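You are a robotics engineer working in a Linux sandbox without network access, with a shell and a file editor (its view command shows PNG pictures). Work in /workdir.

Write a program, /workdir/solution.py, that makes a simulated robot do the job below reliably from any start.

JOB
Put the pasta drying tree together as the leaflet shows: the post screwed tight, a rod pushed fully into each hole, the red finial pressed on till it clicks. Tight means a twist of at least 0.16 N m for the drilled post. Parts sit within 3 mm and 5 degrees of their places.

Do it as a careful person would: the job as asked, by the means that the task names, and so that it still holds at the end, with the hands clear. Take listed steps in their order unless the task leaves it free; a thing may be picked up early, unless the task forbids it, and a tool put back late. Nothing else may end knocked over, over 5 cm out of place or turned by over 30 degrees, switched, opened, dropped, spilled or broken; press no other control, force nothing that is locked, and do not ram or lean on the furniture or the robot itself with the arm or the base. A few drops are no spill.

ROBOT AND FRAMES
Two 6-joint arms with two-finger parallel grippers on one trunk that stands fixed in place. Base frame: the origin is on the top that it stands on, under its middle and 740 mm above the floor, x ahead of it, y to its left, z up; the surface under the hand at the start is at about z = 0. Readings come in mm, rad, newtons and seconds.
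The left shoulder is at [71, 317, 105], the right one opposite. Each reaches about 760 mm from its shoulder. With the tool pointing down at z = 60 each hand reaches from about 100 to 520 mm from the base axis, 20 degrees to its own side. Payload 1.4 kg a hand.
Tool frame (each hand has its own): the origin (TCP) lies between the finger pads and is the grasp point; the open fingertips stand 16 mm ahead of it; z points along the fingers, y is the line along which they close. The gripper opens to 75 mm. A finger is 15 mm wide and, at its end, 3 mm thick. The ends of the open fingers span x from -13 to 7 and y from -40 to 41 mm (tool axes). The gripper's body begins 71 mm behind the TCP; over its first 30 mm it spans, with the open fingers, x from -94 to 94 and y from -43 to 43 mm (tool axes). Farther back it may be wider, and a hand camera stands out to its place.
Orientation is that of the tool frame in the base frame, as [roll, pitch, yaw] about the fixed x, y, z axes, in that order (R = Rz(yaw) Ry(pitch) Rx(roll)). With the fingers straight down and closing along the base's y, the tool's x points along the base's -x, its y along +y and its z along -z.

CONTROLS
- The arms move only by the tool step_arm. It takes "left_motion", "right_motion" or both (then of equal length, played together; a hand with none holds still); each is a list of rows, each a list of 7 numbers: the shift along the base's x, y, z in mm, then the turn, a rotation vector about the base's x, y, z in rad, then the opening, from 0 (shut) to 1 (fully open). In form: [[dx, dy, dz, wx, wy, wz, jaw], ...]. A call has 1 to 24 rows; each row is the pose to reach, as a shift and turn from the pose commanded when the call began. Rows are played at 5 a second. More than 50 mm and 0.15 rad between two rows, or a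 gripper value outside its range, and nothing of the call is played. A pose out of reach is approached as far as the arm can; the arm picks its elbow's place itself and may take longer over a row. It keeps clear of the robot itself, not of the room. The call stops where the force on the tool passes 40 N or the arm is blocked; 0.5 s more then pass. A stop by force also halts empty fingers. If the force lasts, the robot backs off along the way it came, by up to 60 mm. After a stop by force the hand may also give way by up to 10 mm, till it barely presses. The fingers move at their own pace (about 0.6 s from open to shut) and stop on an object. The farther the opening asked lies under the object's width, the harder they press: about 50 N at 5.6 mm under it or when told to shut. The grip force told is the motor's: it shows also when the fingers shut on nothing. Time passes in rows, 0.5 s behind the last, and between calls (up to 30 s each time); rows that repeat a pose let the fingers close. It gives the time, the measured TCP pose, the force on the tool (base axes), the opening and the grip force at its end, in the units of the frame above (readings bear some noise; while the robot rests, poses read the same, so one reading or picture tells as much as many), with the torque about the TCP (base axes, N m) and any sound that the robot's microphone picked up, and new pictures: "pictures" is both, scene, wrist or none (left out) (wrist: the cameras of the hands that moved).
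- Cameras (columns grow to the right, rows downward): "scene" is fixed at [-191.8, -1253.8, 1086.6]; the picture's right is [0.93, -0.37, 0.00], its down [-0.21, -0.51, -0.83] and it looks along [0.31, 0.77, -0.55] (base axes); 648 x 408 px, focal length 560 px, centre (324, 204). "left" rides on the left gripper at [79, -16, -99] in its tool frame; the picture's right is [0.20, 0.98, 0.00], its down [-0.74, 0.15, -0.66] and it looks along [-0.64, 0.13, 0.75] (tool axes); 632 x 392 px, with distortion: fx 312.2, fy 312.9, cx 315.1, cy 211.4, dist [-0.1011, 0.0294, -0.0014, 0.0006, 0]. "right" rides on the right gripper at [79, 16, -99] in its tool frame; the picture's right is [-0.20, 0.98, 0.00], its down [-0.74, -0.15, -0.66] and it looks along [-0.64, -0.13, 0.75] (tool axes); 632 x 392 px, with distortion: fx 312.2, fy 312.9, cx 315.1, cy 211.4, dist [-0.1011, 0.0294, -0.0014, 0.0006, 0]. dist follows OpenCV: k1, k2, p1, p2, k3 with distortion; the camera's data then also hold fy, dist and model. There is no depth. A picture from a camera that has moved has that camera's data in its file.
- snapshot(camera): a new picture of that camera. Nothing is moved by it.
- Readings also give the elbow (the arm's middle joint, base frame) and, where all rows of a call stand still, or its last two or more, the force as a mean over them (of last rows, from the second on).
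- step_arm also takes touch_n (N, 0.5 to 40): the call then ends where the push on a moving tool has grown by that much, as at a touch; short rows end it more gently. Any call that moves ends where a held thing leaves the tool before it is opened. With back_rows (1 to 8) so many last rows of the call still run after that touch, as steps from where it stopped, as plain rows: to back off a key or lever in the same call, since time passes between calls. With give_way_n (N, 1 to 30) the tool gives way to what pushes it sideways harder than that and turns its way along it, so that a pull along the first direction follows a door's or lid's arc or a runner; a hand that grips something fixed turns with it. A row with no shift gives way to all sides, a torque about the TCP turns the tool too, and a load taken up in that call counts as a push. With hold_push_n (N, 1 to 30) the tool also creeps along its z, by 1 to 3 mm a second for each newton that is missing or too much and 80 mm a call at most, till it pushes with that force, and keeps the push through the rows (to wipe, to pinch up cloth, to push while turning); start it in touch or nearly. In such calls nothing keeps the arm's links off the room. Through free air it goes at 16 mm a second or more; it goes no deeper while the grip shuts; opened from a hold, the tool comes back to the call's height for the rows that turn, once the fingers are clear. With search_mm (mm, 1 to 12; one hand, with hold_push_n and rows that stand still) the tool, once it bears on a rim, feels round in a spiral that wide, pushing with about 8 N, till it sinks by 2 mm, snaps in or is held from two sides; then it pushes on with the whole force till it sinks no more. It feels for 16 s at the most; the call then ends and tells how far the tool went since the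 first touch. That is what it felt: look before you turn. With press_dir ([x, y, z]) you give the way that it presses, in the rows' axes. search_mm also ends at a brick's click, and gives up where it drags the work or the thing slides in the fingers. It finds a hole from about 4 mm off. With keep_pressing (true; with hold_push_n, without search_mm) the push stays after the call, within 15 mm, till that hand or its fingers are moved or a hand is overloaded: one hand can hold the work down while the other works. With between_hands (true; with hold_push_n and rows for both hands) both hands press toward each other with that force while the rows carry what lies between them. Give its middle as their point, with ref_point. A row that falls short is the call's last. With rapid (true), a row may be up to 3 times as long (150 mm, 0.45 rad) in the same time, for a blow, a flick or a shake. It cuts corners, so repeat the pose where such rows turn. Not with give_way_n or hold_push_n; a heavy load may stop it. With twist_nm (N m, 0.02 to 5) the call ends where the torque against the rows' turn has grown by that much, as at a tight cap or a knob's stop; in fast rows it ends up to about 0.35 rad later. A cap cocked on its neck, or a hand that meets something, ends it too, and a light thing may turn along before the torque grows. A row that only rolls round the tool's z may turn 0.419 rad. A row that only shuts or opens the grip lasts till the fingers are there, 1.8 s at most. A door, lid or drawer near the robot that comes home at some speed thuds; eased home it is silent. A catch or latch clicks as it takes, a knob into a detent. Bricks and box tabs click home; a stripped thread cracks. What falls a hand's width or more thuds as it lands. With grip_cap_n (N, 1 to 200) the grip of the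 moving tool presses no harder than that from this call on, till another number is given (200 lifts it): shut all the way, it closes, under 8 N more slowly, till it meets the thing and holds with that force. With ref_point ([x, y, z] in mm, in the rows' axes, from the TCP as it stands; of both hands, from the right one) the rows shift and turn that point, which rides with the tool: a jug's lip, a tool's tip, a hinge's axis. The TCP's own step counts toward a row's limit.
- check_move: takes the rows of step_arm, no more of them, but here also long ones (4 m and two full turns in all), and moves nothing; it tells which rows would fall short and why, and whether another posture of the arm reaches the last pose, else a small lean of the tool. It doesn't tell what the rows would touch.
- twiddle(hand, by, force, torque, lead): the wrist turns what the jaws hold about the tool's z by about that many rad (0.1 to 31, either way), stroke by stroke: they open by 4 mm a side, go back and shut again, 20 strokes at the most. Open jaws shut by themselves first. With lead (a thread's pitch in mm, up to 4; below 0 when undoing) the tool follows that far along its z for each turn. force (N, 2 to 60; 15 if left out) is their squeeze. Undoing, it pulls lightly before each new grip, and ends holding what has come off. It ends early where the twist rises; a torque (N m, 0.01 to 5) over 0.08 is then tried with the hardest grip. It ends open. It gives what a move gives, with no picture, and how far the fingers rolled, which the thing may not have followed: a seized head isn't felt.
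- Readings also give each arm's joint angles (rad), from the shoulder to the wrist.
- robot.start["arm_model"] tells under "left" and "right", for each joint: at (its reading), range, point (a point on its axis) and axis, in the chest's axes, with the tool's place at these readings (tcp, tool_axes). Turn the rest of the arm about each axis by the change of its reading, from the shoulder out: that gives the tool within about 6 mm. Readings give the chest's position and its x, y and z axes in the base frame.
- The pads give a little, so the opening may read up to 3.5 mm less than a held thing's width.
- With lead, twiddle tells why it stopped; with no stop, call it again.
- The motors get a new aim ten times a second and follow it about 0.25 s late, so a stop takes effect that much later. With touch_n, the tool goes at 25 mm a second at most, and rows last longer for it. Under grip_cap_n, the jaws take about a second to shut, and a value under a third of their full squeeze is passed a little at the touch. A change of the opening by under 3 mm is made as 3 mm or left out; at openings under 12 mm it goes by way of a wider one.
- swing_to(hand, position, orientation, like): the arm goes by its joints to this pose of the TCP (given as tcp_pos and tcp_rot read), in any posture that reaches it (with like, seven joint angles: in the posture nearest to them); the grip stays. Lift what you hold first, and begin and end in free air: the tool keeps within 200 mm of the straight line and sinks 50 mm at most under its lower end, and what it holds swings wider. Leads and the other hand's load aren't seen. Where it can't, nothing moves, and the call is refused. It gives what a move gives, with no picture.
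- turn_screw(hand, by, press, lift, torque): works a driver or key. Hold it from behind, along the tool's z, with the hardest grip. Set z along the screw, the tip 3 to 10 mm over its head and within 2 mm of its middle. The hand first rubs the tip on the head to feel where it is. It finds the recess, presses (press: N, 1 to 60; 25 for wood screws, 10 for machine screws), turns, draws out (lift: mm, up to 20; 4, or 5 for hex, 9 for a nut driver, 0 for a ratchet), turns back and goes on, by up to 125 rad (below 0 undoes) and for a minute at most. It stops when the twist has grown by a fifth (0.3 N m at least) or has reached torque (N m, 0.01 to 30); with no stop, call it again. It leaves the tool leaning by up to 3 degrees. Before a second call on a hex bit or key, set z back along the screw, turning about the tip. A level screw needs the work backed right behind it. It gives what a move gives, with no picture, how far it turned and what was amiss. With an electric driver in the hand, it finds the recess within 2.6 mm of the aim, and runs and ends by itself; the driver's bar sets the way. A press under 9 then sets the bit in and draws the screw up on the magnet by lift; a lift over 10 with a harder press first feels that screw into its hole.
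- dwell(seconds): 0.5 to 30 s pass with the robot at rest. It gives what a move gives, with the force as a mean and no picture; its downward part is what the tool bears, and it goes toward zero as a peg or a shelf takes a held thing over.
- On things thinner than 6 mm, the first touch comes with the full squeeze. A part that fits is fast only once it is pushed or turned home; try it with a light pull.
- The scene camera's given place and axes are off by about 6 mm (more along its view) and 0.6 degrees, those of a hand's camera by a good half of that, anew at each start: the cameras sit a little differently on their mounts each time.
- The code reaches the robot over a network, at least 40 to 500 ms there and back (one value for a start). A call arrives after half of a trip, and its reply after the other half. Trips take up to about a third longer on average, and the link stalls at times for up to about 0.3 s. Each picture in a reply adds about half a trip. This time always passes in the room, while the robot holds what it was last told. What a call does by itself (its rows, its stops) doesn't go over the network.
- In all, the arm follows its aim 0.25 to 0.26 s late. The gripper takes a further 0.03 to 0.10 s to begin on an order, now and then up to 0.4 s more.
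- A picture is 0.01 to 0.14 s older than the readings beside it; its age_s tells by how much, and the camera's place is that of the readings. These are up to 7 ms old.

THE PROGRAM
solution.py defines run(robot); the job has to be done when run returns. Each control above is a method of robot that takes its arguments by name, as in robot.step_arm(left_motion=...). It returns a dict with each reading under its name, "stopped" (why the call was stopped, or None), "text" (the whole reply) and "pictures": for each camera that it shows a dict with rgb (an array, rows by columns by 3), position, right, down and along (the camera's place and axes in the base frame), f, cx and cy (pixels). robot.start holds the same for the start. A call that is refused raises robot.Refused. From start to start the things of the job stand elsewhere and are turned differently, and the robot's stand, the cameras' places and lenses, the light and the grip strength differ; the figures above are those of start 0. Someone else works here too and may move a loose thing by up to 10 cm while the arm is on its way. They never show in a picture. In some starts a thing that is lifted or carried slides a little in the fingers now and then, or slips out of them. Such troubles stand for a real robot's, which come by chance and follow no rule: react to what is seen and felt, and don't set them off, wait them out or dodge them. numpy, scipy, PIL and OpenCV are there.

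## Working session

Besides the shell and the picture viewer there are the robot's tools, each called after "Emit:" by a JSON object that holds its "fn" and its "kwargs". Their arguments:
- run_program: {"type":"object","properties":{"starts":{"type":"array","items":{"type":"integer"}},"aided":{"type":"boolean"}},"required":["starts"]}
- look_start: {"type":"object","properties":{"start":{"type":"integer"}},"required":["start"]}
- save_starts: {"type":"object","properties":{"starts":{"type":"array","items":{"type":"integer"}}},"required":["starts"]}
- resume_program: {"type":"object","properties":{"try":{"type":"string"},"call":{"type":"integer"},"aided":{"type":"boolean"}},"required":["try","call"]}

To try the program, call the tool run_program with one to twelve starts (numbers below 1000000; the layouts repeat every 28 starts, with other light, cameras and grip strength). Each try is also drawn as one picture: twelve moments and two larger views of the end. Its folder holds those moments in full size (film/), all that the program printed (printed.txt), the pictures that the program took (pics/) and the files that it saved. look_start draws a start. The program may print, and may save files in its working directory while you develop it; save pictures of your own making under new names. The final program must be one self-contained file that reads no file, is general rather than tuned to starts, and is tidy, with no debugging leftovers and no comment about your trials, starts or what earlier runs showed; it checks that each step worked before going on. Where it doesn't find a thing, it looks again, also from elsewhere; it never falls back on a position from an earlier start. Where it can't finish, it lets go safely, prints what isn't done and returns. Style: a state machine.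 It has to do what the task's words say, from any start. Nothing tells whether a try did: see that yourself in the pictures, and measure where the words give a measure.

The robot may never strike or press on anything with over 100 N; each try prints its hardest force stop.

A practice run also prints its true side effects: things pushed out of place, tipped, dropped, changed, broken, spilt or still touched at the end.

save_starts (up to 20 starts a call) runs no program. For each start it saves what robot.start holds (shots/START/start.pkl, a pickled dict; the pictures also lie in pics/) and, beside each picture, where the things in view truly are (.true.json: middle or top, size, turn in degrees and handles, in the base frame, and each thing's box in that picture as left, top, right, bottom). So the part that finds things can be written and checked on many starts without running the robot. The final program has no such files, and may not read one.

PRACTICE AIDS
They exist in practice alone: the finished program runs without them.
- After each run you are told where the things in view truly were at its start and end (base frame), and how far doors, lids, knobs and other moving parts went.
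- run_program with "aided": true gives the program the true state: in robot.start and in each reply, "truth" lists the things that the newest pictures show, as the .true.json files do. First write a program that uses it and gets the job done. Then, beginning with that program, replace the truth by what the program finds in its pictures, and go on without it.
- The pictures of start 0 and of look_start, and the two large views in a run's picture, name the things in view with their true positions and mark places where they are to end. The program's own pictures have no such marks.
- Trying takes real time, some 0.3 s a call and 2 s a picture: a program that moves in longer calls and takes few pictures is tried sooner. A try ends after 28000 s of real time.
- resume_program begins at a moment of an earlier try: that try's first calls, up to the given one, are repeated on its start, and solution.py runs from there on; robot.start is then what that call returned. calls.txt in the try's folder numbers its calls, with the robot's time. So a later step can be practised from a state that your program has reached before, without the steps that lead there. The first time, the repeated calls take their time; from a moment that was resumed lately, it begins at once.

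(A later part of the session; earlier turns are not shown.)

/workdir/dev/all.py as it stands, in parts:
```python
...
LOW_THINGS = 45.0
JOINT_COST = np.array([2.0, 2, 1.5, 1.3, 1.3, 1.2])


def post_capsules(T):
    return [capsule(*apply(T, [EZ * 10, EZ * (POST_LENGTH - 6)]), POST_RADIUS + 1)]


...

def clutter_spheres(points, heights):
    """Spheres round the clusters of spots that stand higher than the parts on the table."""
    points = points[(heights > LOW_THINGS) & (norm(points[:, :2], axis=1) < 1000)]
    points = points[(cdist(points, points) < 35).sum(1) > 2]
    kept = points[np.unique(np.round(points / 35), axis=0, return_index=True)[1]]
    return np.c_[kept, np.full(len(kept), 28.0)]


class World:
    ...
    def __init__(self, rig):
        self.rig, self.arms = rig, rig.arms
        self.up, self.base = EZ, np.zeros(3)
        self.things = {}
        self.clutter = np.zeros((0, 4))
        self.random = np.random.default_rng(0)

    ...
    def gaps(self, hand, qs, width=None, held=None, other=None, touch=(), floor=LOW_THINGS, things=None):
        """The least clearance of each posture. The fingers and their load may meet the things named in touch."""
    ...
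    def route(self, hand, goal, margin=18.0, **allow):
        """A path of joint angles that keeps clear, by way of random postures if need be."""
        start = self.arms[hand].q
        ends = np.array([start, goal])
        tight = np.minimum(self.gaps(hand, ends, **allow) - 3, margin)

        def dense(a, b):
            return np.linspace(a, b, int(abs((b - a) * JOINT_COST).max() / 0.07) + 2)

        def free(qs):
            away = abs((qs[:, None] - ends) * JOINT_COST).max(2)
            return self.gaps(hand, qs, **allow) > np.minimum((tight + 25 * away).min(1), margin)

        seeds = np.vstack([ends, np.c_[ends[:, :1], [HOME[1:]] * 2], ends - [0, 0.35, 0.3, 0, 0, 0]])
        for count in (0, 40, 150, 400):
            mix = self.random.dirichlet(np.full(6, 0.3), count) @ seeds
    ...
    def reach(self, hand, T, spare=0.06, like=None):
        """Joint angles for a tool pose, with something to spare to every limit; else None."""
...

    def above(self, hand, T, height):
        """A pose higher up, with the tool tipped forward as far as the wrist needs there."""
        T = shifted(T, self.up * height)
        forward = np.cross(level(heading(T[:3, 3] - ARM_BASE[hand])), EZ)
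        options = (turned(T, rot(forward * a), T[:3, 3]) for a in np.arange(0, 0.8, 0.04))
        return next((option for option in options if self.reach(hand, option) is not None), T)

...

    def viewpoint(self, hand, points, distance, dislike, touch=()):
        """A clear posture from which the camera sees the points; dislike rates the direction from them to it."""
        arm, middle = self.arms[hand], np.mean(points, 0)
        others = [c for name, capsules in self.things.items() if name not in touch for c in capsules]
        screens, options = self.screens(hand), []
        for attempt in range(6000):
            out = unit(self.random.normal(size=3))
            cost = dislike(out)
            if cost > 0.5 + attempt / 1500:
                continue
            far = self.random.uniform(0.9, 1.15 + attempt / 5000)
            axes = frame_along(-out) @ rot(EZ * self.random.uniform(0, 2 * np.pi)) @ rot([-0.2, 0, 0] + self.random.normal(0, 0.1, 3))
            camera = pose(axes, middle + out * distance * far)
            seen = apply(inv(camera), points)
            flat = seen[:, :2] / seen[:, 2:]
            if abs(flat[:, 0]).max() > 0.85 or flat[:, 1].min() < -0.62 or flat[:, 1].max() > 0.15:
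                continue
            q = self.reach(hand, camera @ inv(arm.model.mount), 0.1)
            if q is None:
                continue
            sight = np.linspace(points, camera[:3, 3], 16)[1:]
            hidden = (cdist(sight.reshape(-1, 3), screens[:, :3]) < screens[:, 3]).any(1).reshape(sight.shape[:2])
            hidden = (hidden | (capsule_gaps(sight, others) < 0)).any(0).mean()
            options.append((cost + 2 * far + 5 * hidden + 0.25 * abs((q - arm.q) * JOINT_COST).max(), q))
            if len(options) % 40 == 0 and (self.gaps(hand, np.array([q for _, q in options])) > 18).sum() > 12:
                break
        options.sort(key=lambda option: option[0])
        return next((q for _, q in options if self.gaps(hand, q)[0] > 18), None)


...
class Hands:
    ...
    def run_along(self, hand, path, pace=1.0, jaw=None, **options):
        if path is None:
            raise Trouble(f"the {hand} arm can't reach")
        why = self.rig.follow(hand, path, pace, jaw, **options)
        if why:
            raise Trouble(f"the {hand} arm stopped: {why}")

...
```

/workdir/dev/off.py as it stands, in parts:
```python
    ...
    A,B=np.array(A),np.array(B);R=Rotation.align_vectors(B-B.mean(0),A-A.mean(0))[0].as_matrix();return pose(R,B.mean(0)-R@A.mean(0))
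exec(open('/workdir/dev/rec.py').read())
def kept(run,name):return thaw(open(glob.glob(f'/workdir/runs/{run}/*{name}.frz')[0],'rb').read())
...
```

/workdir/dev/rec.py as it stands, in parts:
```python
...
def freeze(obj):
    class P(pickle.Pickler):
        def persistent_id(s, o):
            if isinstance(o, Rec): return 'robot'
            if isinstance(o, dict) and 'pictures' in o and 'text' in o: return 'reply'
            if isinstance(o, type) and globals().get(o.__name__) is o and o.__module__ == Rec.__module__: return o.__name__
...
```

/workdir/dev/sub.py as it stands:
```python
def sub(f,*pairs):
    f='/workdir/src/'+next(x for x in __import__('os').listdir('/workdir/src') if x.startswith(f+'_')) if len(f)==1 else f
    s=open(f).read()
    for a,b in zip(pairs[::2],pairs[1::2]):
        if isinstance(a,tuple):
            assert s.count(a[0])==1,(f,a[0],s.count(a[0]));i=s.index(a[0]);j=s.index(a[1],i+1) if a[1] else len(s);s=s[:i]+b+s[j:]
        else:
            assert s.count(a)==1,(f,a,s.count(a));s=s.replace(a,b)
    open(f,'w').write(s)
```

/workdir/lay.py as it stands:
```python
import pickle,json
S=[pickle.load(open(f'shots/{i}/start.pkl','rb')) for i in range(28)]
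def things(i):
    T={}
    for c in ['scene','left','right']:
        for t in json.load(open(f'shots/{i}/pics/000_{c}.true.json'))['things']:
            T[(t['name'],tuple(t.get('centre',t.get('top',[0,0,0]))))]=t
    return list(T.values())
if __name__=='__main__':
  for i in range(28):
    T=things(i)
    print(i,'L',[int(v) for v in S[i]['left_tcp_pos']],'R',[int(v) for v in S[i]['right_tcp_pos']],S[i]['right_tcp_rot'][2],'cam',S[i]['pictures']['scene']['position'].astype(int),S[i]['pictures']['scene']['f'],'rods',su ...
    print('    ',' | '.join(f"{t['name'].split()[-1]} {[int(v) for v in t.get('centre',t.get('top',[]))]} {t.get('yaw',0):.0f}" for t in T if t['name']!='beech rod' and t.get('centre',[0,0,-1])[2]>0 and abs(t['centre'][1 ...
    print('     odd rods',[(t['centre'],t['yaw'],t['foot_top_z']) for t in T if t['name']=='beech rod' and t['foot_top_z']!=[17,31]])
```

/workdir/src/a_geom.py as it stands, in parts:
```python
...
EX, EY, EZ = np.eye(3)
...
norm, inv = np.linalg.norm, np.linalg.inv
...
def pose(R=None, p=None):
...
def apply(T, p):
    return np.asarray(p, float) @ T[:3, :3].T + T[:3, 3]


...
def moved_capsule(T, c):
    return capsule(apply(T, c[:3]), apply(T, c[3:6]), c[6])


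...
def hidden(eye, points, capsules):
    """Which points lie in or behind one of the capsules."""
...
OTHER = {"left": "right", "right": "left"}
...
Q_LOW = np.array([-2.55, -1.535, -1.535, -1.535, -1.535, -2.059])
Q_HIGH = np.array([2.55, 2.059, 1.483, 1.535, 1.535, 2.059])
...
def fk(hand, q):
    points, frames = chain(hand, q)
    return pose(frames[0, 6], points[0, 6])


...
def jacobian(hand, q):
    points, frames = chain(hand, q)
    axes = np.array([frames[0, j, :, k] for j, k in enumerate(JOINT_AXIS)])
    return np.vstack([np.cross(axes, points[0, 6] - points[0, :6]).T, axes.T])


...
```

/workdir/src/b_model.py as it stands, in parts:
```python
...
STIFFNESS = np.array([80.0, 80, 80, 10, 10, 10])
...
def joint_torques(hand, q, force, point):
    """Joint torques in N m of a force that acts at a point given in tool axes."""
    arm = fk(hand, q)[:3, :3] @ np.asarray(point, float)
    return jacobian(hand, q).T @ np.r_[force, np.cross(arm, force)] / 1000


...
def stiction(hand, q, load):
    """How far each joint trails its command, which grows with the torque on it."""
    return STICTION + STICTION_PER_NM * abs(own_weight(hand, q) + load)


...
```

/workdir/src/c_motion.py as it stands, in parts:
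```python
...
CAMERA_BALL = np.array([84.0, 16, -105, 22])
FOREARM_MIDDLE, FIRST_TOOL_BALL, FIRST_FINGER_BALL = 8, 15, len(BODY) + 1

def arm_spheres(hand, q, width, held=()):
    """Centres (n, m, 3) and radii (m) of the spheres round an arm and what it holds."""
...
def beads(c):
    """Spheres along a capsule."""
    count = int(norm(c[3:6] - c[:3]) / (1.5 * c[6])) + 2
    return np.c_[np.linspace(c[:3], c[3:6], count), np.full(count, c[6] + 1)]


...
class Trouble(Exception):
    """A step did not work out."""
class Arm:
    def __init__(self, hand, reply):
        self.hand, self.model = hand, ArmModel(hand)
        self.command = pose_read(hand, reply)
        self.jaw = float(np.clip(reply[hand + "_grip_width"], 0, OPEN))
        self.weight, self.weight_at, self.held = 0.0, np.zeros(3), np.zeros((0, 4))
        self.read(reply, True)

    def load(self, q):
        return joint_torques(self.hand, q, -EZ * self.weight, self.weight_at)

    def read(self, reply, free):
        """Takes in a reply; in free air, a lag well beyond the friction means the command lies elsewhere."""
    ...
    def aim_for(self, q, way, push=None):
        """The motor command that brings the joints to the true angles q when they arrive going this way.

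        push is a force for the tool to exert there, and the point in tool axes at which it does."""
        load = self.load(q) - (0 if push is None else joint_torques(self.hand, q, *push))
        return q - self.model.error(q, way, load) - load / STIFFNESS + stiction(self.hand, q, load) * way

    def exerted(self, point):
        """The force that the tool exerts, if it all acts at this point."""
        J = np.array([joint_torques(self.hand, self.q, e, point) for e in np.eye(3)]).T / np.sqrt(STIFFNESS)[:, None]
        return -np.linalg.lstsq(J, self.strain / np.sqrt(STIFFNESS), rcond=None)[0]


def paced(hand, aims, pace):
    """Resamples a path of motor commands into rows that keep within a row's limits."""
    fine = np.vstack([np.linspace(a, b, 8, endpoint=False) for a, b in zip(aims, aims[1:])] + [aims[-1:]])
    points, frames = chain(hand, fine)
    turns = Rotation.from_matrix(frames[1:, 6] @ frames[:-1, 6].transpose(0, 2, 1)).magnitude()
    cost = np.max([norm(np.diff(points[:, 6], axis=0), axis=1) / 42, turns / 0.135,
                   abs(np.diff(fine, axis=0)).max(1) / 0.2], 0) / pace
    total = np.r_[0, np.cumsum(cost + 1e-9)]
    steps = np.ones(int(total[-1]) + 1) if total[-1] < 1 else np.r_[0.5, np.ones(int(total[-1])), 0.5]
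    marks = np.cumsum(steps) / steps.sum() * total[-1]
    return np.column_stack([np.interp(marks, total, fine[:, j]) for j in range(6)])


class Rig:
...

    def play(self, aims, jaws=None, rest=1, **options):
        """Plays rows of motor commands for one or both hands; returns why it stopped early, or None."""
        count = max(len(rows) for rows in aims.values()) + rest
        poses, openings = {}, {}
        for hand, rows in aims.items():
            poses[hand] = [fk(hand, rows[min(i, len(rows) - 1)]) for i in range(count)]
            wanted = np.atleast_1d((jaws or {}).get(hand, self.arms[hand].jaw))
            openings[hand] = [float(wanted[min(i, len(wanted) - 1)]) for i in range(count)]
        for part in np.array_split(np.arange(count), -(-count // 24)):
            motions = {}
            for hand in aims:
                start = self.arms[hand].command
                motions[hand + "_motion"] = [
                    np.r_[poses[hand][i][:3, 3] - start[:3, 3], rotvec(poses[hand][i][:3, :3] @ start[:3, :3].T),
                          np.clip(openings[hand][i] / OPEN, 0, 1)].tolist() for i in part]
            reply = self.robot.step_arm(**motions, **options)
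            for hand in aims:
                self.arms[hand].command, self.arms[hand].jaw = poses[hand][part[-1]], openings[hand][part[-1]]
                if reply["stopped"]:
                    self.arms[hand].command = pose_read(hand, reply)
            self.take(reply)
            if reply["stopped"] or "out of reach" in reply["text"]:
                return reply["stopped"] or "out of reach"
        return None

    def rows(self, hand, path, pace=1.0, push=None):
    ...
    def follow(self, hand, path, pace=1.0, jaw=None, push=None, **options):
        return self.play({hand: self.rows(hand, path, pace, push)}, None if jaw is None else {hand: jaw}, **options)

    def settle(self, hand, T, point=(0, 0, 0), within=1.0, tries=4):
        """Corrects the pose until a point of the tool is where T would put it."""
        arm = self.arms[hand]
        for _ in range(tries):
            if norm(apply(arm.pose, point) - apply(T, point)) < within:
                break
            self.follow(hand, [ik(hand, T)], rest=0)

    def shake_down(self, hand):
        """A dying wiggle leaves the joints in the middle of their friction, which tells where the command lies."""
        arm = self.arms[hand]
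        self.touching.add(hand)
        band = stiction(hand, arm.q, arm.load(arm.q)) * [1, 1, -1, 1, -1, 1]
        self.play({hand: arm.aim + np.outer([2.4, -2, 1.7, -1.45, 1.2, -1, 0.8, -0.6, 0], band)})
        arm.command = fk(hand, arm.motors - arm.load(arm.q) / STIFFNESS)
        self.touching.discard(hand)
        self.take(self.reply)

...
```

```bash
cd /workdir; cat dev/e1.py dev/e2.py dev/e3.py | cut -c1-220; cat dev/t13.py | cut -c1-220
```

```text
def experiment(robot, J):
    J=Hands(robot);rig,W,A=J.rig,J.world,J.arms
    shots=survey(rig);n,pts=calibrate({h:a.model for h,a in A.items()},shots);rig.take(rig.reply);views=[s[3] for s in shots]
    W.up=upright(views);J.foot=find_foot(views).T;J.post=find_lying_post(views).T;J.rods=[r.T for r in find_rods(views)];b=find_ball(views);J.ball=b and b.T
    W.base=J.foot[:3,3]-W.up*FOOT_HEIGHT;W.clutter=clutter_spheres(pts,W.height(pts))
    say(n,W.up*1000,J.foot[:3,2]*1000,J.foot[:3,3],len(J.rods),J.ball,len(W.clutter),W.height(apply(J.post,[[0,0,0],[0,0,275]])))
    mark(J,'surveyed')
    h='right';a=A[h];ax=J.post[:3,2]
    G=crosswise(apply(J.post,EZ*150),ax,-W.up,-0.1);P=W.above(h,G,70)
    J.go(h,W.reach(h,P),jaw=64);rig.settle(h,P,within=1.5);J.slide(h,G,0.3);say('at',(a.pose-G)[:3,3])
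    rig.touching.add(h);say('width',rig.set_jaw(h,0),(a.pose-G)[:3,3],a.strain,extra(rig.reply));J.grip=inv(a.pose)@J.post
    J.carry(h,beads(*apply(J.grip,[EZ*10,EZ*275]),22),2.6)
    J.slide(h,W.above(h,a.pose,80),0.3);say('lift',a.strain,a.force,extra(rig.reply));rig.touching.clear()
    mark(J,'lifted')
    best=[];J.stand_aside('left')
    for yaw in np.arange(-180,180,10)*DEG:
        T=crosswise(J.foot[:3,3]+W.up*(150+50),W.up,level(yaw),-0.1);q=W.reach(h,T)
        if q is not None:best.append((yaw,q,T));say(yaw/DEG,q,W.gaps(h,q,floor=20))
    yaw,q,T=best[-2];J.go(h,q,pace=0.7,floor=25);J.yaw=yaw
    own=J.look(h);vs=[]
    pts=J.foot[:3,3]+np.outer([0,120],W.up)
    for k in range(2):
        v=J.look_at('left',pts,220,lambda o:2*abs(elevation(o)-0.5)+(k and 0.6*abs(unit(o[:2])@unit((vs[0].eye-pts[0])[:2]))));vs.append(v)
    keep('views',(own,vs,a.pose,J.grip,J.foot));say(true(J,'post','foot'))
    mark(J,'over')
def experiment(robot, J):
    rig,W,A=J.rig,J.world,J.arms;h='right';a=A[h];a.weight=1.5
    def measure(tag):
        V=[J.look(h),J.look('left')]
        f=fit(V,post_outline,a.pose@J.grip,[4,4,4,.05,.05,.1],(8,4,2,1.5),about=EZ*150);g=fit(V[1:],foot_outline,J.foot,[3,3,1,.003,.003,1e-4])
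        J.post=f.T;J.grip=inv(a.pose)@f.T;J.foot=g.T
        say(tag,'rel',f.T[:3,3]-g.T[:3,3],'lean',(f.T[:3,2]-W.up)*1000,'turn',heading(f.T[:3,0])/DEG,f.share,true(J,'post','foot',camera=None))
    def goal(z):return pose(turn_onto(J.post[:3,2],W.up)@J.post[:3,:3],J.foot[:3,3]+W.up*z)@inv(J.grip)
    measure('start')
    for k in range(4):
        J.slide(h,goal(23),0.3);measure('hover')
    rig.touching.add(h);feel(J,h)
    T=goal(23)
    for z in (16,10,4,-2,-8):
        rig.follow(h,[ik(h,shifted(T,W.up*(z-23)))],0.1);say(z,extra(rig.reply));feel(J,h);measure('down')
    mark(J,'set')
    T=shifted(T,W.up*(-2-23))
    for k in range(1,7):
        B=turned(T,rot(-W.up*0.3*k),J.foot[:3,3]);q=W.reach(h,B)
        if q is None:break
        rig.follow(h,[ik(h,turned(T,rot(-W.up*0.3*(k-t)),J.foot[:3,3])) for t in (.75,.5,.25,0)],0.6);say('turn',k,extra(rig.reply));feel(J,h);measure('turned')
    mark(J,'turned')
def experiment(robot, J):
    rig,W,A=J.rig,J.world,J.arms;h='left';a=A[h];D=[]
    for R in (tool_axes(-0.25,0.5),rot(EX*-0.7)@tool_axes(-0.25,0.6,0.0)@rot(EZ*0.9)):
        T=pose(R,J.foot[:3,3]+[-55,10,0])@pose(p=[0,0,-17])
        P=W.above(h,T,50);say(W.reach(h,T),W.gaps(h,ik(h,T),width=0,floor=0,touch=['table']))
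        if W.gaps(h,ik(h,T),width=0,floor=0,touch=['table'])[0]<10:continue
        J.go(h,W.reach(h,P),jaw=0);J.slide(h,shifted(T,EZ*8),0.3);rig.touching.add(h)
        for d in ([0,0,5],[0,0,0],[0,0,-5],[0,0,-10],[0,0,-15],[0,0,-20],[0,0,-25],[0,0,-30],[0,5,-30],[0,10,-30],[0,0,-30],[0,-10,-30],[0,0,-30],[8,0,-30],[-8,0,-30],[0,0,-20],[0,0,-10],[0,0,0],[0,0,10]):
            rig.follow(h,[ik(h,shifted(T,d))],0.2);feel(J,h,d);r=rig.reply;D.append((a.motors,a.aim,r[h+'_force'],r[h+'_ft_torque']))
        rig.touching.clear();J.slide(h,P)
    keep('D',D)
exec(open('dev/off.py').read())
from lay import *
J=kept('008_start3','surveyed');W=J.world;W.up=EZ;W.base=np.zeros(3);W.clutter=np.zeros((0,4))
for a in J.arms.values():a.model.offset[:]=0;a.weight=0
def strength(h,q,d,at):
    dq=joint_torques(h,q,d,at)/STIFFNESS;T=fk(h,q);P,F=chain(h,q+np.outer(np.arange(2,42,2.),dq))
    ok=(norm(P[:,6]-80*F[:,6,:,2]-apply(T,-80*EZ),axis=1)<55)&np.array([W.reach(h,pose(f,p),0.03) is not None for f,p in zip(F[:,6],P[:,6])])
    return 2*int(np.cumprod(ok).sum())
none=np.zeros((0,4))
feet=[(250,200),(320,230),(390,245),(260,-110),(390,-75),(330,-125)]
feet+=[(380,120),(450,0)]
for c in feet[int(sys.argv[1])::2]:
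  c=np.r_[c,24.]
  for h in HANDS:
    o=OTHER[h];out=[]
    for k in (0,4,8):
      best={}
      for psi in np.arange(-180,180,10)*DEG:
        P=pose(rot(EZ*(psi-k*HOLE_STEP)),c);W.things={'post':post_capsules(P),'rods':sum([rod_capsules(P@seated_rod(j)) for j in range(k)],[])};ax=level(psi);hc=apply(P,hole_mouth(k)*EZ)
        Hs=[]
        for yaw in np.arange(-70,71,14)*DEG:
          for up,p in ((0,.15),(15,0),(20,-.2),(20,-.35)):
            H=crosswise(hc+EZ*min(up,268-hole_mouth(k)[2]),EZ,level(psi+yaw),p)@pose(p=EZ*10);q=W.reach(o,H,.1)
            if q is not None and W.gaps(o,q,width=60,held=(),other=none,touch=['post'])[0]>6:Hs.append((strength(o,q,ax,apply(inv(H),hc)),round(yaw/DEG),p,q))
        if not Hs:continue
        Hs.sort(key=lambda x:-x[0])
        for p in (30,45,60,80):
          for s in (1,):
            d=np.array([np.cos(p*DEG),0,np.sin(p*DEG)]);g=pose(frame_along(-d),d*{45:15,60:30,80:32}.get(p,0))
            for phi in np.arange(0,360,15)*DEG:
              Ts=[P@seated_rod(k,x)@pose(rot(EZ*phi))@inv(g) for x in (50,0)];qs=[W.reach(h,T,.1) for T in Ts]
              if any(q is None for q in qs):continue
              if W.gaps(h,np.array(qs),width=20,held=(),other=W.body(o,Hs[0][3],50)).min()<8:continue
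              f=min(strength(h,q,-ax,np.zeros(3)) for q in qs);cap=max(min(.86*f,1.15*Hs[0][0]),min(1.15*f,.86*Hs[0][0]))
              best[p]=max(best.get(p,(0,)),(round(cap),round(psi/DEG),round(elevation(Ts[0][:3,2])/DEG)))
      out.append('| k%d '%k+' '.join('%d:%d@%d/%d'%(p,*b) for p,b in sorted(best.items())))
    print(c[:2],h,*out,flush=True)
```

View /workdir/start0/pics/000_scene.png

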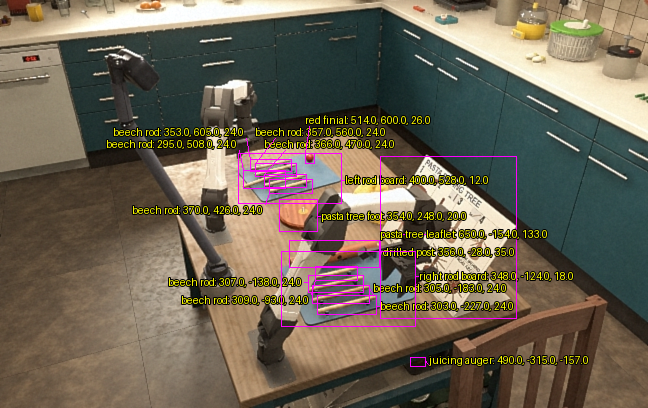

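```bash
cd /workdir; cat dev/e4.py dev/e5.py | cut -c1-240; cat lay.py; python3 - <<'E'
from lay import *
import numpy as np
for i in range(28):
    T=things(i)
    def g(n):return [t for t in (T.values() if isinstance(T,dict) else T) if n in t['name'] and 'board' not in t['name']]
    f=lambda t:'%d,%d,%d/%d'%(*t['centre'],t.get('yaw',0))
    print(i,'F',[f(t) for t in g('foot')],'P',[f(t) for t in g('drilled')],'B',[f(t) for t in g('finial')],'L',[f(t) for t in g('leaflet')],len(g('beech rod')))
E
```

```text
def longest(ok):
    labels,n=ndimage.label(ok)
    return np.nonzero(labels==1+np.bincount(labels)[1:].argmax())[0] if n else np.zeros(0,int)
def plan_strokes(J):
    W=J.world;c=J.foot[:3,3];best=(0,)
    for h in HANDS:
        o=OTHER[h];yaws=heading(c-ARM_BASE[h])+np.arange(2,-2.01,-0.1);sweeps=[]
        for z,p in ((170,-0.1),(250,-0.1),(250,-0.45)):
            Ts=[crosswise(c+W.up*z,W.up,level(y),p) for y in yaws];qs=[W.reach(h,T) for T in Ts];i=longest([q is not None for q in qs])
            if len(i)>3:sweeps.append((z,p,[Ts[k] for k in i],np.array([qs[k] for k in i])))
        for a in heading(c-ARM_BASE[o])+np.arange(-1.8,1.81,0.3):
            for lean in (0.15,0.35,0.5):
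                H=crosswise(c-level(a)*55,unit(level(a)-W.up*(level(a)@W.up)),-W.up,lean)@pose(p=[-5,0,-16]);q=W.reach(o,H,0.15)
                if q is None or W.gaps(o,q,width=70,held=(),other=np.zeros((0,4)),touch=['table'],floor=20)[0]<8:continue
                for z,p,Ts,qs in sweeps:
                    i=longest(W.gaps(h,qs,width=75,held=(),other=W.body(o,q,70),touch=['post'],floor=25)>15)
                    if len(i)-z/100>best[0]:best=(len(i)-z/100,h,H,[Ts[k] for k in i],z,p,a,lean)
    return best
def experiment(robot, J):
    rig,W,A=J.rig,J.world,J.arms;h='right';a=A[h];a.weight=1.5
    def measure(tag,h='right'):
        a=A[h];V=[J.look(h),J.look(OTHER[h])]
        f=fit(V,post_outline,a.pose@J.grip,[4,4,4,.05,.05,.1],(8,4,2,1.5),about=EZ*150);g=fit(V[1:],foot_outline,J.foot,[3,3,1,.003,.003,1e-4])
        J.post=f.T;J.grip=inv(a.pose)@f.T;J.foot=g.T
        say(tag,'rel',f.T[:3,3]-g.T[:3,3],'lean',(f.T[:3,2]-W.up)*1000,'turn',heading(f.T[:3,0])/DEG,f.share,true(J,'post','foot',camera=None))
    def goal(z):return pose(turn_onto(J.post[:3,2],W.up)@J.post[:3,:3],J.foot[:3,3]+W.up*z)@inv(J.grip)
    def wiggle(c):
        rig.touching.add(h);Q=[]
        for s in (1,-1,1,-1):
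            rig.play({h:paced(h,np.array([a.aim,c+s*np.array([.04,.04,-.05,.05,.05,.05]),c]),0.3)},rest=3);Q.append(a.aim-a.motors)
        say('wiggle',np.array(Q)*1000,np.mean(Q,0)*1000)
    c0=a.aim.copy();wiggle(c0)
    measure('start')
    for k in range(4):
        J.slide(h,goal(23),0.3) if not k else rig.play({h:paced(h,np.array([a.aim,a.aim+ik(h,goal(23))-a.q]),.3)});measure('hover')
    rig.play({h:paced(h,np.array([a.aim,a.aim+ik(h,goal(0))-a.q]),.1)});measure('down')
    rig.set_jaw(h,75);J.carry(h);say(true(J,'post','foot'))
    W.things['post']=post_capsules(J.post)
    rig.play({h:paced(h,np.array([a.aim,ik(h,a.command@pose(p=-EZ*70))]),.5)});wiggle(a.aim.copy());rig.touching.clear();rig.take(rig.reply)
    mark(J,'stands')
    J.foot=pose(J.foot[:3,:3],J.post[:3,3]-W.up*(W.height(J.post[:3,3])-24))
    _,h,H,Ts,*rest=plan_strokes(J);say(h,len(Ts),rest);o=OTHER[h];a=A[h]
    J.stand_aside(h);J.go(o,W.reach(o,W.above(o,H,40)),jaw=70,floor=25);J.slide(o,shifted(H,W.up*6),.3);rig.touching.add(o)
    q=ik(o,H);rig.play({o:paced(o,np.array([A[o].aim,A[o].aim_for(q,A[o].way)+joint_torques(o,q,-W.up*12,[5,0,16])/STIFFNESS]),.15)});feel(J,o,'hold')
    J.go(h,W.reach(h,Ts[len(Ts)//2]@pose(p=-EZ*60)),jaw=75,floor=25);J.slide(h,Ts[len(Ts)//2]);qs=np.array([ik(h,T) for T in Ts]);rig.follow(h,qs[:len(Ts)//2][::-1])
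    J.Ts,J.h=Ts,h;mark(J,'ready')
    for k in range(30):
        rig.settle(h,Ts[0],within=2,tries=1);rig.touching.add(h);rig.set_jaw(h,0);rig.follow(h,[ik(h,shifted(T,-W.up*3)) for T in Ts[1:]],0.9);e=extra(rig.reply)
        lag=rotvec(a.pose[:3,:3]@Ts[-1][:3,:3].T)[2]
        say(k,'lag',lag*1000,((a.aim-a.motors)*1000).round(),(a.pose-Ts[-1])[:3,3],rig.reply[h+'_ft_torque'],e,true(J,'post','foot',camera=o))
        if lag>0.06:break
        rig.set_jaw(h,70);rig.touching.discard(h);rig.follow(h,qs[::-1][1:])
    mark(J,'tight')
def experiment(robot, J):
    rig,W,A=J.rig,J.world,J.arms;h='right';a=A[h]
    rig.set_jaw(h,75);rig.touching.clear();rig.take(rig.reply);rig.follow('left',[A['left'].q+[.2,-.1,0,0,0,0]],.4);J.stand_aside('left')
    def see(V,T):
        T=fit(V,lambda e:side_outline(e,POST_RADIUS,5,270,40),T,[15,15,.5,.01,.01,.01],(20,10,4)).T;T=with_holes(V,T)[1]
        f=fit(V,post_outline,T,[3,3,2,.01,.01,.1]);J.post=f.T;W.things['post']=post_capsules(f.T);say('post',f.T[:3,3],heading(f.T[:3,0])/DEG,f.share,f.count)
    J.slide(h,a.pose@pose(p=-EZ*70));resync(J)
    see([J.look(h)],pose(frame_along(W.up),J.foot[:3,3]+[-12,0,0]))
    for F in (4,9,15):
        c=J.post[:3,3]+W.up*180;Ts=[crosswise(c,W.up,level(y),-0.2) for y in np.linspace(1.5,0.7,9)]
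        J.slide(h,Ts[0]@pose(p=-EZ*60));J.slide(h,Ts[0]);rig.settle(h,Ts[0]);rig.touching.add(h);rig.set_jaw(h,0);push=(-W.up*F,[0,0,0])
        rig.follow(h,[a.q],.3,push=push);say(F,'strain',a.strain*100,a.exerted([0,0,0]),true(J,'post','foot'))
        for part in (Ts[1:5],Ts[5:]):
            rig.follow(h,[ik(h,T) for T in part],.5,push=push);n=np.linalg.solve(jacobian(h,a.q),np.r_[0,0,0,-W.up])
            say(F,'lag',rotvec(a.pose[:3,:3]@part[-1][:3,:3].T)*1000,(a.pose-part[-1])[:3,3],'strain',a.strain*100,'twist',-a.strain@n,rig.reply[h+'_ft_torque'],extra(rig.reply)[1:],true(J,'post','foot'))
        rig.follow(h,[a.q],.3);rig.set_jaw(h,75);rig.touching.clear();J.slide(h,a.pose@pose(p=-EZ*60));see([J.look(h)],J.post)
    V=[]
    for hh in HANDS[::-1]:
        for k in range(3):
            az=heading(ARM_BASE[hh]-J.post[:3,3])+(k-1)*0.9
            V.append(J.look_at(hh,apply(J.post,[EZ*100,EZ*285]),150,lambda o:angle(o,unit(level(az)+EZ*(.7 if hh=='left' else .2))),['post']))
        J.stand_aside(hh)
    see(V,J.post);keep('views',(V,J.post));mark(J,'tight')
import pickle,json
S=[pickle.load(open(f'shots/{i}/start.pkl','rb')) for i in range(28)]
def things(i):
    T={}
    for c in ['scene','left','right']:
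        for t in json.load(open(f'shots/{i}/pics/000_{c}.true.json'))['things']:
            T[(t['name'],tuple(t.get('centre',t.get('top',[0,0,0]))))]=t
    return list(T.values())
if __name__=='__main__':
  for i in range(28):
    T=things(i)
    print(i,'L',[int(v) for v in S[i]['left_tcp_pos']],'R',[int(v) for v in S[i]['right_tcp_pos']],S[i]['right_tcp_rot'][2],'cam',S[i]['pictures']['scene']['position'].astype(int),S[i]['pictures']['scene']['f'],'rods',sum(t['name']=='beech rod' for t in T))
    print('    ',' | '.join(f"{t['name'].split()[-1]} {[int(v) for v in t.get('centre',t.get('top',[]))]} {t.get('yaw',0):.0f}" for t in T if t['name']!='beech rod' and t.get('centre',[0,0,-1])[2]>0 and abs(t['centre'][1])<800))
    print('     odd rods',[(t['centre'],t['yaw'],t['foot_top_z']) for t in T if t['name']=='beech rod' and t['foot_top_z']!=[17,31]])
0 F ['354,248,20/-102'] P ['356,-28,35/-93'] B ['514,600,26/-131'] L ['650,-154,133/-89'] 9
1 F ['341,202,20/-113'] P ['393,-29,35/-90'] B ['577,451,26/-4'] L ['675,-166,133/-91'] 9
2 F ['280,-91,20/175'] P ['316,-278,35/-88'] B ['513,196,26/10'] L ['620,-430,133/-88'] 9
3 F ['363,230,20/2'] P ['364,-25,35/-88'] B ['578,444,18/-135'] L ['665,-150,133/-96'] 9
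4 F ['262,-96,20/104'] P ['332,-283,35/-91'] B ['402,395,26/-171'] L ['635,-400,133/-89'] 9
5 F ['366,237,20/155'] P ['368,-32,35/-87'] B ['506,452,26/78'] L ['671,-142,133/-93'] 9
6 F ['320,-89,20/92'] P ['343,-279,35/-90'] B ['462,325,26/-25'] L ['630,-430,133/-90'] 9
7 F ['269,-92,20/44'] P ['343,-279,35/-90'] B ['174,81,18/82'] L ['630,-430,133/-90'] 9
8 F ['263,-108,20/64'] P ['343,-279,35/-90'] B [] L ['633,-411,133/-90', '229,-445,-123/-90'] 9
9 F ['299,198,20/78'] P ['346,-30,35/-90'] B ['524,403,26/-53'] L ['630,-180,133/-90'] 9
10 F ['391,211,20/-6'] P ['357,-29,35/-94'] B ['429,696,18/147'] L ['662,-158,133/-90', '279,-195,-123/-90'] 9
11 F ['361,192,20/-100'] P ['373,-27,35/-93'] B ['288,327,18/8'] L ['661,-136,133/-88', '279,-195,-123/-90'] 9
12 F ['250,204,20/43'] P ['299,-21,35/-92'] B ['285,665,26/-153'] L ['575,-134,133/-90'] 9
13 F ['325,-129,20/3'] P ['393,-329,35/-90'] B ['517,270,26/-105'] L ['694,-464,133/-90'] 9
14 F ['262,214,20/-2'] P ['288,-31,35/-87'] B ['202,682,18/-51'] L ['582,-159,133/-91'] 9
15 F ['315,227,20/-130'] P ['393,-29,35/-90'] B ['592,435,26/-157'] L ['679,-177,133/-88'] 9
16 F ['302,-85,20/-51'] P ['344,-271,35/-91'] B [] L ['629,-413,133/-90'] 9
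17 F ['317,214,20/60'] P ['367,-31,35/-89'] B ['693,400,18/18'] L ['681,-146,133/-90'] 9
18 F ['307,210,20/8'] P ['296,-21,35/-90'] B ['380,686,18/-111'] L ['618,-159,133/-84'] 9
19 F ['334,206,20/-97'] P ['343,-81,35/-103'] B ['371,691,18/-21'] L ['638,-223,133/-89'] 9
20 F ['364,-129,20/-65'] P ['393,-329,35/-90'] B ['547,144,26/55'] L ['681,-465,133/-89'] 9
21 F ['356,192,20/-101'] P ['321,-29,35/-85'] B ['610,410,18/165'] L ['659,-175,133/-88'] 9
22 F ['336,-71,20/-97'] P ['377,-228,35/-91'] B ['519,287,26/-174'] L ['677,-378,133/-89'] 9
23 F ['316,214,20/-115'] P ['366,-23,35/-88'] B ['284,363,18/-91'] L ['675,-151,133/-92'] 9
24 F ['321,245,20/102'] P ['391,-29,35/-90'] B ['600,427,18/93'] L ['680,-180,133/-90'] 9
25 F ['334,225,20/152'] P ['351,-25,35/-90'] B ['557,469,26/139'] L ['681,-136,133/-91'] 9
26 F ['368,217,20/-135'] P ['400,-39,35/-93'] B ['539,405,26/121'] L ['279,-195,-123/-90', '692,-159,133/-91'] 9
27 F ['332,-91,20/83'] P ['305,-279,35/-92'] B ['470,157,26/18'] L ['600,-399,133/-87'] 9
```

```bash
cd /workdir
python3 - <<'E'
exec(open('dev/sub.py').read())
sub('c',
'''        self.weight, self.weight_at, self.held = 0.0, np.zeros(3), np.zeros((0, 4))
        self.read(reply, True)

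    def load(self, q):
        return joint_torques(self.hand, q, -EZ * self.weight, self.weight_at)
''','''        self.part, self.grip, self.held, self.grasp = None, None, NOTHING, None
        self.read(reply, True)

    def carry(self, part=None, grip=None):
        """Notes the part that the hand carries, and its pose in tool axes."""
        self.part, self.grip = part, grip
        self.held = beads(moved_capsule(grip, part.solid)) if part else NOTHING

    def holds(self, part):
        return self.jaw == 0 and abs(self.width - part.width) < 3.5

    def load(self, q):
        if not self.part:
            return np.zeros(6)
        return joint_torques(self.hand, q, -EZ * self.part.weight, self.held[:, :3].mean(0))
''',
'FOREARM_MIDDLE, FIRST','NOTHING = np.zeros((0, 4))\nFOREARM_MIDDLE, FIRST',
('    def exerted(self','\ndef paced'),'',
('    def settle(self','    def shake_down'),'''    def creep(self, hand, start, goal, point, within=0.6, tries=3):
        """Comes from start to goal with each joint going one way, so that it trails its command alike each time.

        That is repeated, with the miss taken off, till a point of the tool arrives where it should."""
        arm = self.arms[hand]
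        way = np.where(goal < start, -1.0, 1.0)
        run = way * (np.maximum(abs(goal - start), 0.006) + 2 * stiction(hand, goal, arm.load(goal)))
        aim = arm.aim_for(goal, way)
        for _ in range(tries):
            rows = [paced(hand, np.array([arm.aim, aim - run]), 0.3), aim - np.outer([1, 0.7, 0.45, 0.25, 0.12, 0.04, 0], run)]
            self.play({hand: np.vstack(rows)})
            if norm(apply(arm.pose, point) - apply(fk(hand, goal), point)) < within:
                break
            aim = aim + np.clip(goal - arm.q, -0.015, 0.015)

''',
('    def play(self','        count = max'),'''    def play(self, aims, jaws=None, rest=1, **options):
        """Plays rows of motor commands for one or both hands."""
''',
'''                return reply["stopped"] or "out of reach"
        return None
''','''                raise Trouble(f"a move ended early ({reply['stopped'] or 'out of reach'})")
''',
'''        return self.play({hand: self.rows(hand, path, pace, push)}''','''        if path is None:
            raise Trouble(f"the {hand} arm can't reach")
        self.play({hand: self.rows(hand, path, pace, push)}''',
)
sub('f',
('def post_capsules','def clutter_spheres'),'',
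'''        tight = np.minimum(self.gaps(hand, ends, **allow) - 3, margin)
''','''        tight = np.minimum(self.gaps(hand, ends, **allow) - 3, margin)
        if tight[1] < -6:
            raise Trouble(f"no room for the {hand} arm")
''',
('    def above(self','    def viewpoint'),'''    def approach(self, hand, T, back, margin=5.0, spare=0.08, **allow):
        """Joint angles from a step back, given in tool axes, up to a pose; None unless they are in reach and clear."""
        path = []
        for t in (0, 1, 0.5):
            path.append(self.reach(hand, T @ pose(p=t * back), spare))
            if path[-1] is None:
                return None
        path = np.roll(path, -1, 0)
        return path if self.gaps(hand, path, **allow).min() > margin else None

    def strength(self, hand, q, way, point):
        """How hard a point of the tool can push this way, before the command lies too far off or out of range."""
        give = joint_torques(hand, q, way, point) / STIFFNESS
        shift, turn = np.split(jacobian(hand, q) @ give, 2)
        behind = shift - 80 * np.cross(turn, fk(hand, q)[:3, 2])
        offset = self.arms[hand].model.offset
        room = np.where(give > 0, COMMAND_HIGH - q + np.minimum(offset, 0), q - COMMAND_LOW - np.maximum(offset, 0))
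        return min(55 / norm(behind), 80 / norm(shift), (room / np.maximum(abs(give), 1e-9)).min())

    def screens(self, hand):
        """What may stand between a hand's camera and the work: the other arm."""
        arm = self.arms[OTHER[hand]]
        centres, radii = arm_spheres(arm.hand, arm.q, arm.width)
        return list(np.c_[centres[0], centres[0], radii])

''',
'''        others = [c for name, capsules in self.things.items() if name not in touch for c in capsules]
        screens, options = self.screens(hand), []
''','''        screens = self.screens(hand) + [c for name, capsules in self.things.items() if name not in touch for c in capsules]
        options = []
''',
('            sight = np.linspace(points','            if len(options) % 40'),'''            unseen = hidden(camera[:3, 3], points, screens).mean()
            options.append((cost + 2 * far + 5 * unseen + 0.25 * abs((q - arm.q) * JOINT_COST).max(), q))
''',
'JOINT_COST = np.array([2.0, 2, 1.5, 1.3, 1.3, 1.2])\n','''JOINT_COST = np.array([2.0, 2, 1.5, 1.3, 1.3, 1.2])
COMMAND_LOW, COMMAND_HIGH = Q_LOW + [0.03, 0.03, 0.45, 0.03, 0.13, 0.03], Q_HIGH - [0.03, 0.03, 0.03, 0.03, 0.13, 0.03]
''',
'self.clutter = np.zeros((0, 4))','self.clutter = NOTHING')
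sub('dev/rec.py',"            if isinstance(o, dict) and 'pictures'","            if isinstance(o, Part): return next(k for k, v in globals().items() if v is o and k.isupper())\n            if isinstance(o, dict) and 'pictures'")
E
python3 - <<'E'
from lay import *
for i in (0,4,7,8,12,14,18,19,22):
    T=things(i)
    print(i,' | '.join(f"{t['name'][-9:]} {[int(v) for v in t['centre']]} {[int(v) for v in t['size']] if 'rod' != t['name'][-3:] else ''} {t.get('yaw',0):.0f}" for t in T if t.get('centre',[0,0,-1])[2]>0 and abs(t['centre'][1])<800 and t['centre'][0]<900 and (i in (0,4,12) or t['name'][-3:]!='rod')).replace(', ',','))
E
```

```text
0 tree foot [354,248,20] [170,170,40] -102 | beech rod [370,426,24]  6 | beech rod [366,470,24]  6 | beech rod [295,508,24]  -178 | beech rod [357,560,24]  6 | beech rod [353,605,24]  6 | beech rod [309,-93,24]  -3 | beech rod [307,-138,24]  -3 | beech rod [305,-183,24]  -3 | beech rod [303,-227,24]  -3 | lled post [356,-28,35] [42,42,287] -93 | ed finial [514,600,26] [36,36,35] -131 | rod board [348,-124,18] [260,330,35] -93 | rod board [400,528,12] [260,330,24] -84 | e leaflet [650,-154,133] [420,193,265] -89Traceback (most recent call last):
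  File "<stdin>", line 4, in <module>
  File "<stdin>", line 4, in <genexpr>
KeyError: 'size'
```

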